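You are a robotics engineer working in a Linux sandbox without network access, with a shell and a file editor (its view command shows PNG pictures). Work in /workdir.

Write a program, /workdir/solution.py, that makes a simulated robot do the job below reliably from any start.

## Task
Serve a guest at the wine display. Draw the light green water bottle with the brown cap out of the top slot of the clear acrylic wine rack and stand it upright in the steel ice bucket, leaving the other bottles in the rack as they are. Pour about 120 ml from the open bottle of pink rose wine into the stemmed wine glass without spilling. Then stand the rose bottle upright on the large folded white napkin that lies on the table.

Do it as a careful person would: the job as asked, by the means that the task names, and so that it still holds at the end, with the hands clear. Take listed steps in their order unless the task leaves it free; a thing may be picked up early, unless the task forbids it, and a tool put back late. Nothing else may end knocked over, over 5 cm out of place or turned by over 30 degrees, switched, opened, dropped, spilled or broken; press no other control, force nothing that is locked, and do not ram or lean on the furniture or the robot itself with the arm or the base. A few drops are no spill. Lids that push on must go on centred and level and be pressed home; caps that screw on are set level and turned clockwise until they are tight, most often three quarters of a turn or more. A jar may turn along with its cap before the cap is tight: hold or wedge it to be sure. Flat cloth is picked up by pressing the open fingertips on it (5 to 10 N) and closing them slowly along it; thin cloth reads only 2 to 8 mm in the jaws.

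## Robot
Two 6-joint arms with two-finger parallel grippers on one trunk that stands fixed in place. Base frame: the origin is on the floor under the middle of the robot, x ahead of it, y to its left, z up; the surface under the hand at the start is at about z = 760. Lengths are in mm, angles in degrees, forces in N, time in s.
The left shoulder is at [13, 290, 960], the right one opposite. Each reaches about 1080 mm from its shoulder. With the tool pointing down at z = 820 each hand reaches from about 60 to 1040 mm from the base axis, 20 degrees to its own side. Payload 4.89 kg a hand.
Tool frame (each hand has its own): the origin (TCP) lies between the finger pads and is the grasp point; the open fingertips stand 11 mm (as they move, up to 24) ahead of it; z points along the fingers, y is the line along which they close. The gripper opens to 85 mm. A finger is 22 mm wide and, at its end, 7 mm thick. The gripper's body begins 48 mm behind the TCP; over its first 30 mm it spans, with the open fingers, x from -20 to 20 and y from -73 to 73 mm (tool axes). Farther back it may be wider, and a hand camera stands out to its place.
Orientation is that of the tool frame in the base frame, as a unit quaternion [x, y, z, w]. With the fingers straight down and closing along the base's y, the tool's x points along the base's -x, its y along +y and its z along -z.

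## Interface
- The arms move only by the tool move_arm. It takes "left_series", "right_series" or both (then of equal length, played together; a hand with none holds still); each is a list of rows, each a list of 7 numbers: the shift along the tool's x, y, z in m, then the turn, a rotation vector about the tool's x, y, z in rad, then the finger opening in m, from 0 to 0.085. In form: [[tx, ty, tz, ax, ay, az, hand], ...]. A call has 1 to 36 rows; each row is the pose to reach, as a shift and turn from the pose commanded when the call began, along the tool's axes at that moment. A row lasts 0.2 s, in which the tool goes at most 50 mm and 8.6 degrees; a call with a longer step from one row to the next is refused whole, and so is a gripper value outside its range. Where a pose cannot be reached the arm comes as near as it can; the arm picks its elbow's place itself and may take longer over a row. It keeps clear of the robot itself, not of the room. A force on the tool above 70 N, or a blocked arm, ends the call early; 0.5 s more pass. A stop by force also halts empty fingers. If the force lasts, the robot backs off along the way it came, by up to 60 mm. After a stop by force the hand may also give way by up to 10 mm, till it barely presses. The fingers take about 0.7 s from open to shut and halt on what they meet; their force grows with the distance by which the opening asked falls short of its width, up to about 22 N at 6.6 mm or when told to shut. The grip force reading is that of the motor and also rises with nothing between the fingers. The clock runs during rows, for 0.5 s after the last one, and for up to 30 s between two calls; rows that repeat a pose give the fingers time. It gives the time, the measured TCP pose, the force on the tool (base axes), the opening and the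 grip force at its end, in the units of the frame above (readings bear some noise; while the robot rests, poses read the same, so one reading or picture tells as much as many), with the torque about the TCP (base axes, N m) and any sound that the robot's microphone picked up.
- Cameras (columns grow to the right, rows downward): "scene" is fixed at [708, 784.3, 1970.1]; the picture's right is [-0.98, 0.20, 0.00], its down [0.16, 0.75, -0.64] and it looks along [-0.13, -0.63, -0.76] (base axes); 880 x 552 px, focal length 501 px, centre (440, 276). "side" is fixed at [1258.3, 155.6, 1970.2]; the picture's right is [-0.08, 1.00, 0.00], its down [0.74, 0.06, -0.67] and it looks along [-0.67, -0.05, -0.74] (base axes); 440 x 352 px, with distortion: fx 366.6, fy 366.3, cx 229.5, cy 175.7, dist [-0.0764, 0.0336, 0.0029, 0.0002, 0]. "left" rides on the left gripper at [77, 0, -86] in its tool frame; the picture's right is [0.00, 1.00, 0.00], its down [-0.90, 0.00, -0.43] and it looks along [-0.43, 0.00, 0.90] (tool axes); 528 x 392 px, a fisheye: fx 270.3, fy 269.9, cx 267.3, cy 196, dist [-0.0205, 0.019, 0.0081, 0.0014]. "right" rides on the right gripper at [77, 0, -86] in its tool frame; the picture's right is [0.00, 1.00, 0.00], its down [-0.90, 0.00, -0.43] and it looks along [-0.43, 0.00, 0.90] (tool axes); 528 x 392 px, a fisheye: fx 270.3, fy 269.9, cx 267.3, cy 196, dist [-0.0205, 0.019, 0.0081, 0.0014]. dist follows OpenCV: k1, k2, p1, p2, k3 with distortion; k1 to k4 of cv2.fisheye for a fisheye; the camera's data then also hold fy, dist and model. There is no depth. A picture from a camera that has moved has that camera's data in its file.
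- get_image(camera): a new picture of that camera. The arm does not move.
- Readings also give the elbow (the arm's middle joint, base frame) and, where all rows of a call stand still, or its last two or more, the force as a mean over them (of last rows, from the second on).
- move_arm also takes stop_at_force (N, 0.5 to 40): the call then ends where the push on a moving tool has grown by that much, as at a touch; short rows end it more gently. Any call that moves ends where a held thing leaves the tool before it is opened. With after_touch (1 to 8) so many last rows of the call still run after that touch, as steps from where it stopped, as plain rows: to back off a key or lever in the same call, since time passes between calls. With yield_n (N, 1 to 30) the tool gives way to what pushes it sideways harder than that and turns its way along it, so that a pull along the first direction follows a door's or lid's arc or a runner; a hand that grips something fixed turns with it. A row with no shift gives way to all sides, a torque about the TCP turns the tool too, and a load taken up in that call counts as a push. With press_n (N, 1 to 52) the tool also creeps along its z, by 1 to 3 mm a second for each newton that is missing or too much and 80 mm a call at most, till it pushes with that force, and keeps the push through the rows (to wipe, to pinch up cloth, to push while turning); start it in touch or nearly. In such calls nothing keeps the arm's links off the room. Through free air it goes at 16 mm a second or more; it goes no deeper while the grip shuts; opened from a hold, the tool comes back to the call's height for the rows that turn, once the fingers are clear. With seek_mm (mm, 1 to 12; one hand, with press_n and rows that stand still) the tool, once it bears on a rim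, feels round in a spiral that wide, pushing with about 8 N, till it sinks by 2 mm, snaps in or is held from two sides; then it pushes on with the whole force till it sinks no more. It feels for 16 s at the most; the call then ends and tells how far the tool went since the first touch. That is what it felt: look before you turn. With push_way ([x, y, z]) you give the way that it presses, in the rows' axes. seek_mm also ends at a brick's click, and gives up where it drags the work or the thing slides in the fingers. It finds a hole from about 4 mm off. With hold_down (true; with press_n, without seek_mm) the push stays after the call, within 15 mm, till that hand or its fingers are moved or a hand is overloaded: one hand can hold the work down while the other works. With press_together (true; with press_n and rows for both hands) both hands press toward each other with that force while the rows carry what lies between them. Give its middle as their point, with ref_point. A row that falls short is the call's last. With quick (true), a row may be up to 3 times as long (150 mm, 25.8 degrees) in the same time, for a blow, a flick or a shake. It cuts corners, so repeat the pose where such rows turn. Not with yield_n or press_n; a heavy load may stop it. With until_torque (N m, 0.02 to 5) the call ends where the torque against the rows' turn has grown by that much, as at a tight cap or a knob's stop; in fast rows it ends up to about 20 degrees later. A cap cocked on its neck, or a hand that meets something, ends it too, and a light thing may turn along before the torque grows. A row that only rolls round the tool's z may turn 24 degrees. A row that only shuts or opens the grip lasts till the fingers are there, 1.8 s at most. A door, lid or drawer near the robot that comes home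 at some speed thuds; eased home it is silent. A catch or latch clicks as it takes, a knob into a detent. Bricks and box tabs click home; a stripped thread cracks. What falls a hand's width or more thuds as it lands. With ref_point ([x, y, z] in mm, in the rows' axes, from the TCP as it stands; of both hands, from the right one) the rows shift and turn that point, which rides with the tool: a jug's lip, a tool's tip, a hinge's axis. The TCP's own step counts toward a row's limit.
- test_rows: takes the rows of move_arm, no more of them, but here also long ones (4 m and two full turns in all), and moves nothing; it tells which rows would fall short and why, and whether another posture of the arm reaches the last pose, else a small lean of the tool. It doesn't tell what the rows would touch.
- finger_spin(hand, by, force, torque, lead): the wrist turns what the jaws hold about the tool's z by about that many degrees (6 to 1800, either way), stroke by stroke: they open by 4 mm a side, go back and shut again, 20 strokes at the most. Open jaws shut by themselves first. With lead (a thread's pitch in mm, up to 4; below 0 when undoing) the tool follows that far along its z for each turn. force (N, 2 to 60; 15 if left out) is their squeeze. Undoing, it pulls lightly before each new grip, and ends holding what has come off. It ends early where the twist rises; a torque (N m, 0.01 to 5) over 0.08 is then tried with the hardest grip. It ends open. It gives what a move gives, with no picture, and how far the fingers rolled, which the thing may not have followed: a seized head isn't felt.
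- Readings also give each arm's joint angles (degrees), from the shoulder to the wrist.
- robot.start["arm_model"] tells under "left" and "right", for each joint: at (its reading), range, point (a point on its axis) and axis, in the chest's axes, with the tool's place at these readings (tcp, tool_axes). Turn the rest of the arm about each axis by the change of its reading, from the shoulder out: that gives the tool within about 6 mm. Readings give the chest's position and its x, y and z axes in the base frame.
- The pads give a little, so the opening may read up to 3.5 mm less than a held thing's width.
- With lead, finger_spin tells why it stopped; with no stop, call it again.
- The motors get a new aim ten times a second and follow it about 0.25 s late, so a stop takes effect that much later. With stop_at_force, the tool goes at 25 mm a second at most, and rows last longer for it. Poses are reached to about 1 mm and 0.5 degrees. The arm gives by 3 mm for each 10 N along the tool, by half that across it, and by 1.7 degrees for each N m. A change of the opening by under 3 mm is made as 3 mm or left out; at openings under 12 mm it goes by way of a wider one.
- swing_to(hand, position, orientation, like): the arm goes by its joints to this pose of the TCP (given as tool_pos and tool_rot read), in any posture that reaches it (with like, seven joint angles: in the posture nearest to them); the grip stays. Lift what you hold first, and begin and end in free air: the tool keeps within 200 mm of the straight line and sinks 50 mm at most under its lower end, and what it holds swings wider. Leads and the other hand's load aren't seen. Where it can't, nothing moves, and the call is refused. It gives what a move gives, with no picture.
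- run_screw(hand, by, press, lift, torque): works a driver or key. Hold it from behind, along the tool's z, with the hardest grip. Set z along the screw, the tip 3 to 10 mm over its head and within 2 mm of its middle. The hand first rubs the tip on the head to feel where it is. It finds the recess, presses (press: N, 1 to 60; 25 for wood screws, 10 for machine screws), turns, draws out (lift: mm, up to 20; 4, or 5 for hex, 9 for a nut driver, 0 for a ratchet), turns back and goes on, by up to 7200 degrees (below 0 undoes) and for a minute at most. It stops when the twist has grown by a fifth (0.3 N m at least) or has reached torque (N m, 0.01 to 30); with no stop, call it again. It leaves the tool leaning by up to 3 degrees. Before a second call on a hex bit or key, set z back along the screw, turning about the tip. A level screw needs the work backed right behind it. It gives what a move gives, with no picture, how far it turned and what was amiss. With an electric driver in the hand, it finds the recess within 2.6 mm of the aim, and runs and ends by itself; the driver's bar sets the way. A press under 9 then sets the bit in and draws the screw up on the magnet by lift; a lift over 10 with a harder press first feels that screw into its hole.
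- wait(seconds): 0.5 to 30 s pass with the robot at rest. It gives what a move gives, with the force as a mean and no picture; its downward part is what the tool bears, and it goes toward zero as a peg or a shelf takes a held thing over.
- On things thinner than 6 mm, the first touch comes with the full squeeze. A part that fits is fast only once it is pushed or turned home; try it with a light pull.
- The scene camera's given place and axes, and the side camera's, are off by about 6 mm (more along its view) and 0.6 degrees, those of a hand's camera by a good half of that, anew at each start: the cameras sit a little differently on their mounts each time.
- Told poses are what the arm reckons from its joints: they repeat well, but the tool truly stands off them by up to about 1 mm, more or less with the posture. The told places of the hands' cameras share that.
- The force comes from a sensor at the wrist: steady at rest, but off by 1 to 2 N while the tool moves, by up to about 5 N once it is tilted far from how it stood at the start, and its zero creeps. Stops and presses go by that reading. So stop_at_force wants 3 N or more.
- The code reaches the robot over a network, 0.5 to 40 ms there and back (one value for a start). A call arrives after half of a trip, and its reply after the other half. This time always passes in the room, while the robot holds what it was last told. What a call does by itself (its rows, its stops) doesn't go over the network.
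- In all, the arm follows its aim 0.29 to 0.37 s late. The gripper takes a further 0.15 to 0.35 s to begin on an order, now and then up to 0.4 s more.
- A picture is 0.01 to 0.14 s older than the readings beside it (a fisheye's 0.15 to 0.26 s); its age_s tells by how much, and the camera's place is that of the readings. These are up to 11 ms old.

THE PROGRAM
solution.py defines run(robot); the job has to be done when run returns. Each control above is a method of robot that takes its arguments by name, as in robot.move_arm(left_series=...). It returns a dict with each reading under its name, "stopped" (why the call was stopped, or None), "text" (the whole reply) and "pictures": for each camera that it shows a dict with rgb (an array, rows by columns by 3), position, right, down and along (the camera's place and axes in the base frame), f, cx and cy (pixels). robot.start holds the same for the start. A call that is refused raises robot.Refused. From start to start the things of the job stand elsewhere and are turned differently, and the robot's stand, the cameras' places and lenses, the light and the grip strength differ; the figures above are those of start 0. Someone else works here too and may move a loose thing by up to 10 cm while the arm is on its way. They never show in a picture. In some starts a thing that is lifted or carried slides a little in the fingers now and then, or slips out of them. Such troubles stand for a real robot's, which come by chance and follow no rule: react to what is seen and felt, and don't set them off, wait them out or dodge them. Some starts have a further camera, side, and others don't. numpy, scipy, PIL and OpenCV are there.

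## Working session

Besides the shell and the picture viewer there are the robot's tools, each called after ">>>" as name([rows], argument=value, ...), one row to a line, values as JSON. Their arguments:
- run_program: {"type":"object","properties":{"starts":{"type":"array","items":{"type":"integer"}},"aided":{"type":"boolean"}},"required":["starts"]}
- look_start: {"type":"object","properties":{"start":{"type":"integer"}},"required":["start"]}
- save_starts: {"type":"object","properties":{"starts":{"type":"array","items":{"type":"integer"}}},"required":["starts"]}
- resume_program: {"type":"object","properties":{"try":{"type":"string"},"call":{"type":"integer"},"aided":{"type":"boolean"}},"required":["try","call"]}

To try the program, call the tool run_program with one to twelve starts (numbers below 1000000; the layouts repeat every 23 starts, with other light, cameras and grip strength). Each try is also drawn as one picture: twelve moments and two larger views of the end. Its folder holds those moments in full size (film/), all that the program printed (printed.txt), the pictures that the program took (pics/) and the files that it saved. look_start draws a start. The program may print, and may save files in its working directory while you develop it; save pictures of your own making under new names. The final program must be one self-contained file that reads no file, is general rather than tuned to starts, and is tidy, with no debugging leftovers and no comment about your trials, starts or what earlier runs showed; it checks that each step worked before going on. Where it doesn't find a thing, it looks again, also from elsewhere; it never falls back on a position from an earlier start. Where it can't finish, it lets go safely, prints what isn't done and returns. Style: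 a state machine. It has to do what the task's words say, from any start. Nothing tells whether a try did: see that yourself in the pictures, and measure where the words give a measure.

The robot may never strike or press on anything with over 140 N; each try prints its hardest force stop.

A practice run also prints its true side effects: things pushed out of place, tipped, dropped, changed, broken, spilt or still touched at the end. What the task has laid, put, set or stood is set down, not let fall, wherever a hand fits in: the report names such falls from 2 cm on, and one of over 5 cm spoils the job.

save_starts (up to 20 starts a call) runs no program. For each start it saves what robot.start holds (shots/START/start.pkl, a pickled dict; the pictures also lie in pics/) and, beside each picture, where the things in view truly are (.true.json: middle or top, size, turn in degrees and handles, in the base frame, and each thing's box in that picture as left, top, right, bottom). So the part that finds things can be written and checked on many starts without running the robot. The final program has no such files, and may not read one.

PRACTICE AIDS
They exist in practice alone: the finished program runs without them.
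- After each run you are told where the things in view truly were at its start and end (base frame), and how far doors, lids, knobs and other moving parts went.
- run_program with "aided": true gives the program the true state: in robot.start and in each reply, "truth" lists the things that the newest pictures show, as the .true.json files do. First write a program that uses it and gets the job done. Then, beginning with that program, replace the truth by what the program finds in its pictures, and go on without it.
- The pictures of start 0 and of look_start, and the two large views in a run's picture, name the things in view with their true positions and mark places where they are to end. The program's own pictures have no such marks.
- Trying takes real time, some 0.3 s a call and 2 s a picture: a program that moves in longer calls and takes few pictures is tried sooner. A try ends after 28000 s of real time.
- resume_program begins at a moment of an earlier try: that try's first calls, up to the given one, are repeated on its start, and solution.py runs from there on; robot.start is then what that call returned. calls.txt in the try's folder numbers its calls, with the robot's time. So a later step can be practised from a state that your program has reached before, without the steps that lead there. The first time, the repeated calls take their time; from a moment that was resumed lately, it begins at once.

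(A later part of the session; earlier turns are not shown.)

View /workdir/v/a.png

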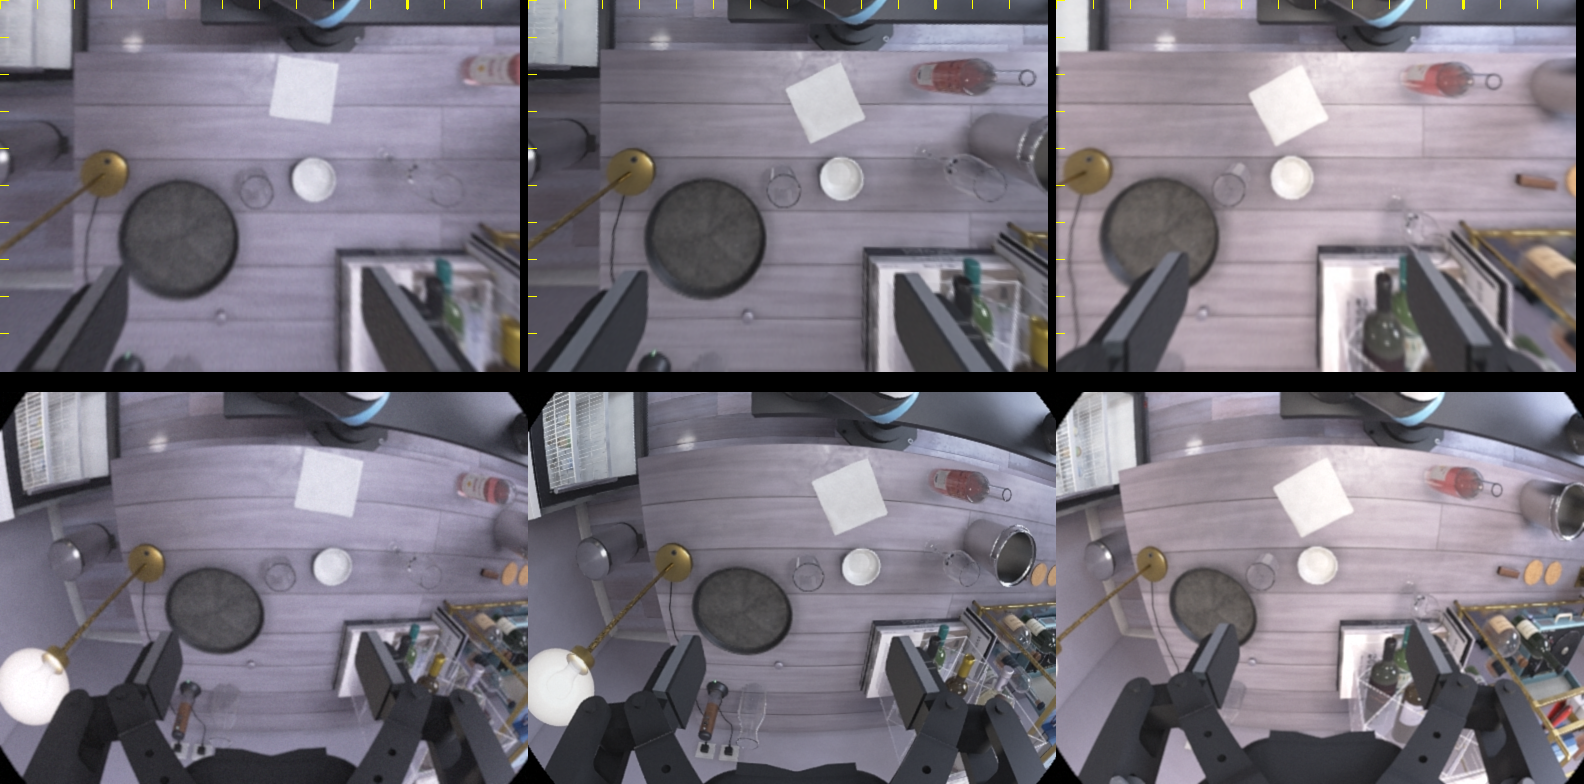

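```bash
cd /workdir && cat dev/e1.py | head -50; echo ------; cat dev/e2.py | head -60; echo -----; cat runs/004_start15/printed.txt | cut -c1-220 | head -40;  cat runs/003_start15/printed.txt | cut -c1-220 | head -30
```

```text
def run(robot):
    b=Bot(robot); print(os.getcwd(), os.listdir('.'), os.path.exists('/workdir/dev/lib.py'))
    c=np.array(b.truth['mineral water bottle']['centre']); tip=c[0]-143
    h='left'
    R=frame([1,0,0],[0,1,0])
    r=b.swing(h,[tip-120,c[1],1330],R,1); print(r['text']); b.show(h)
    r=b.line(h,[tip-120,c[1],1202]); print(r['text'], list(r.keys()), list(r['pictures'].keys())); b.show(h)
    b.pic(h)
    b.line(h,[tip-40,c[1],1202]); b.pic(h)
    b.line(h,[tip+35,c[1],1202],stop_at_force=5); b.pic(h); b.show(h,'at')
    b.wait(1); b.show(h,'zero')
    b.hand(h,0); b.show(h,'shut'); b.pic(h)
    for k in range(1,9):
        b.line(h,[tip+35-30*k,c[1],1202],mm=10); b.wait(0.5); b.show(h,f'pull{k}')
        if k%2==0: b.pic(h)
    b.pic('scene')
    print(b.truth['mineral water bottle'])
------
def run(robot):
    b=Bot(robot)
    ro=np.array(b.truth['rose wine bottle']['centre']); g=np.array(b.truth['wine glass']['centre'])
    h='right'; up=np.array([0,0,1.])
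    def yaw(a): return np.array([math.cos(math.radians(a)),math.sin(math.radians(a)),0])
    z=yaw(70); R=frame(z,up); G=np.array([ro[0],ro[1],870.])
    b.swing(h,G-75*z+[0,0,330],R,-1); b.show(h)
    b.line(h,G-75*z+[0,0,150]); b.pic(h)
    b.line(h,G-75*z); b.pic(h); b.show(h)
    b.line(h,G-55*z); b.pic(h)
    b.line(h,G,stop_at_force=5); b.pic(h); b.wait(1); b.show(h,'zero')
    b.hand(h,0); b.show(h,'shut'); b.pic(h)
    b.line(h,G+[0,0,30],mm=10); b.wait(1); b.show(h,'lift'); b.pic(h)
    b.line(h,G+[0,0,150]); b.wait(1); b.show(h,'lift')
    zl=unit([0.35,-1,-0.5]); Rl=frame(zl,up); cam=np.array([g[0],g[1],930])-290*unit([0.3,-1,-0.95])
    b.swing('left',cam-Rl@[77,0,-86]+[0,0,150],Rl); b.line('left',cam-Rl@[77,0,-86]); b.show('left'); b.pic('left')
    z=yaw(70); R0=frame(z,up); d=np.cross(z,up)
    lip=np.array([187,0,0])+R0.T@d*14
    def pose(t,dz,back=10):
        Rt=rot(z,t)@R0
        return np.array([g[0],g[1],965+dz])-back*d-Rt@lip,Rt
    b.line(h,*pose(0,250,100)); b.wait(2); b.show(h,'up0'); print(b.last['text'])
    b.line(h,*pose(50,80,30),about=lip,mm=20,deg=4); b.show(h,'50')
    b.line(h,*pose(60,25),about=lip,mm=10,deg=2); b.wait(1); b.show(h,'60'); b.pic('left')
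    for t in range(62,84,2):
        b.line(h,*pose(t,22),about=lip,deg=1); b.pic('left'); b.wait(3); b.show(h,f'{t}'); b.pic('left')
    b.line(h,*pose(60,25),about=lip,mm=20,deg=4); b.wait(1); b.show(h,'60'); b.pic('left')
    b.line(h,*pose(50,80,30),about=lip,mm=20,deg=4)
    b.line(h,*pose(0,250,100),about=lip,mm=20,deg=4); b.wait(2); b.show(h,'up1'); b.pic(h); b.pic('left'); b.pic('scene')
    print(b.truth['wine glass'],b.truth['rose wine bottle'])
-----
Traceback (most recent call last):
  File "solution.py", line 88, in run
    b.swing(h,G-150*z+[0,0,330],R,-1); b.show(h)
    ~~~~~~~^^^^^^^^^^^^^^^^^^^^^^^^^^
  File "solution.py", line 76, in swing
    q=min(sol,key=lambda q:np.abs(q-s.q(h)).sum())
ValueError: min() iterable argument is empty
/workdir/runs/003_start15 ['.link', 'solution.py', 'printed.txt', 'pics'] True
clock: 5.3
left_tool_pos: [532.6, -3.1, 1330.4]
left_tool_rot: [0.501, 0.5, 0.499, 0.5]
left_force: [-0.9, 1.0, 2.3]
left_wrist_torque: [-0.04, 0.43, 0.04]
left_gripper_width: 85.3
left_grip_force: 0.1
left_joint angles: [45.2, 10.0, 0.0, 72.4, -7.8, -135.0, 90.1]
left_elbow: [106.8, 363.0, 1379.2]
right_tool_pos: [512.8, -282.4, 1229.7]
right_tool_rot: [0.0, 1.0, 0.0, 0.0]
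right_force: [0.4, -0.7, 0.6]
right_wrist_torque: [0.08, 0.05, -0.01]
right_gripper_width: 85.3
right_grip_force: 0.2
right_joint angles: [0.5, -3.8, 0.0, 80.8, 77.0, 90.0, 0.5]
right_elbow: [32.0, -412.9, 1383.9]
chest position: [-0.1, 0.0, 959.9]
chest axes: [[1.0, 0.0, 0.0], [0.0, 1.0, 0.0], [0.0, 0.0, 1.0]]
 left t 5.3 p [ 532.6   -3.1 1330.4] dp [-0.4 -0.1  0.4] dr [ 0.    0.11 -0.11] F [-0.9, 1.0, 2.3] T [-0.04, 0.43, 0.04] w 85.3 0.1 q [  45.   10.   72.   -8. -135.   90.]
clock: 7.0
left_tool_pos: [533.1, -3.1, 1202.1]
left_tool_rot: [0.501, 0.499, 0.499, 0.501]
left_force: [-1.3, 1.1, 2.3]
left_wrist_torque: [-0.04, 0.46, 0.0]
left_gripper_width: 85.3
left_grip_force: 0.1
left_joint angles: [45.2, 10.6, 0.0, 90.6, 11.1, -135.0, 90.0]
left_elbow: [109.9, 359.9, 1378.0]
```

```bash
cd /workdir && grep -E "^(at|zero|shut|pull)" runs/003_start15/printed.txt | cut -c1-220
```

```text
at left t 11.9 p [ 688.1   -3.1 1201.7] dp [ 0.1 -0.1 -0.3] dr [ 0.    0.11 -0.11] F [-1.7, 1.8, 2.2] T [-0.04, 0.41, -0.09] w 85.3 0.0 q [  34.   23.   74.    7. -124.   90.]
zero left t 13.4 p [ 687.9   -3.2 1201.8] dp [-0.1 -0.2 -0.2] dr [ 0.    0.11 -0.11] F [-1.7, 1.6, 2.1] T [-0.04, 0.41, -0.06] w 85.3 0.0 q [  34.   23.   74.    7. -124.   90.]
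shut left t 15.4 p [ 687.9   -3.3 1201.4] dp [-0.1 -0.3 -0.6] dr [-0.   -0.11 -0.11] F [-1.8, 1.6, 2.2] T [-0.04, 0.26, -0.09] w 32.3 40.5 q [  34.   23.   74.    8. -124.   90.]
pull1 left t 17.7 p [ 659.5   -3.  1201.5] dp [ 1.5  0.  -0.5] dr [ 0.   -0.23 -0.23] F [2.8, -1.1, 2.4] T [-0.05, 0.25, -0.04] w 32.1 40.5 q [  36.   20.   78.    9. -126.   90.]
pull2 left t 19.9 p [ 629.1   -3.2 1201.5] dp [ 1.1 -0.2 -0.5] dr [-0.   -0.34 -0.34] F [2.7, 0.2, 2.0] T [-0.04, 0.15, -0.1] w 32.1 41.0 q [  38.   18.   82.   10. -127.   90.]
pull3 left t 22.2 p [ 598.9   -3.1 1201.6] dp [ 0.9 -0.1 -0.4] dr [-0.   -0.34 -0.34] F [2.4, 0.6, 2.4] T [-0.04, 0.15, -0.15] w 32.1 40.8 q [  40.   15.   85.   11. -130.   90.]
pull4 left t 24.5 p [ 569.    -3.2 1201.4] dp [ 1.  -0.2 -0.6] dr [-0.06 -0.4  -0.29] F [1.9, 1.2, 2.6] T [-0.03, 0.18, -0.11] w 32.1 40.6 q [  42.   13.   88.   12. -132.   90.]
pull5 left t 26.8 p [ 538.9   -2.9 1202. ] dp [0.9 0.1 0. ] dr [ 0.06 -0.29 -0.29] F [1.0, 1.0, 2.1] T [-0.04, 0.16, -0.1] w 32.1 40.8 q [  45.   11.   90.   12. -134.   90.]
pull6 left t 29.0 p [ 506.2   -2.7 1201.3] dp [-1.8  0.3 -0.7] dr [-0.    0.46 -0.23] F [-4.8, 1.0, 2.1] T [-0.06, 0.59, -0.09] w 31.6 40.9 q [  48.    9.   92.   11. -137.   90.]
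pull7 left t 31.3 p [ 478.1   -2.  1200.1] dp [ 0.1  1.  -1.9] dr [-0.    2.86 -0.11] F [-0.8, 1.6, -2.7] T [-0.04, 2.01, -0.09] w 31.6 40.7 q [  50.    8.   92.    6. -140.   93.]
pull8 left t 33.5 p [ 447.8   -1.7 1200.1] dp [-0.2  1.3 -1.9] dr [-0.    2.86 -0.11] F [-1.1, 1.0, -2.8] T [-0.07, 1.99, 0.02] w 31.6 40.3 q [  53.    6.   94.    6. -143.   94.]
```

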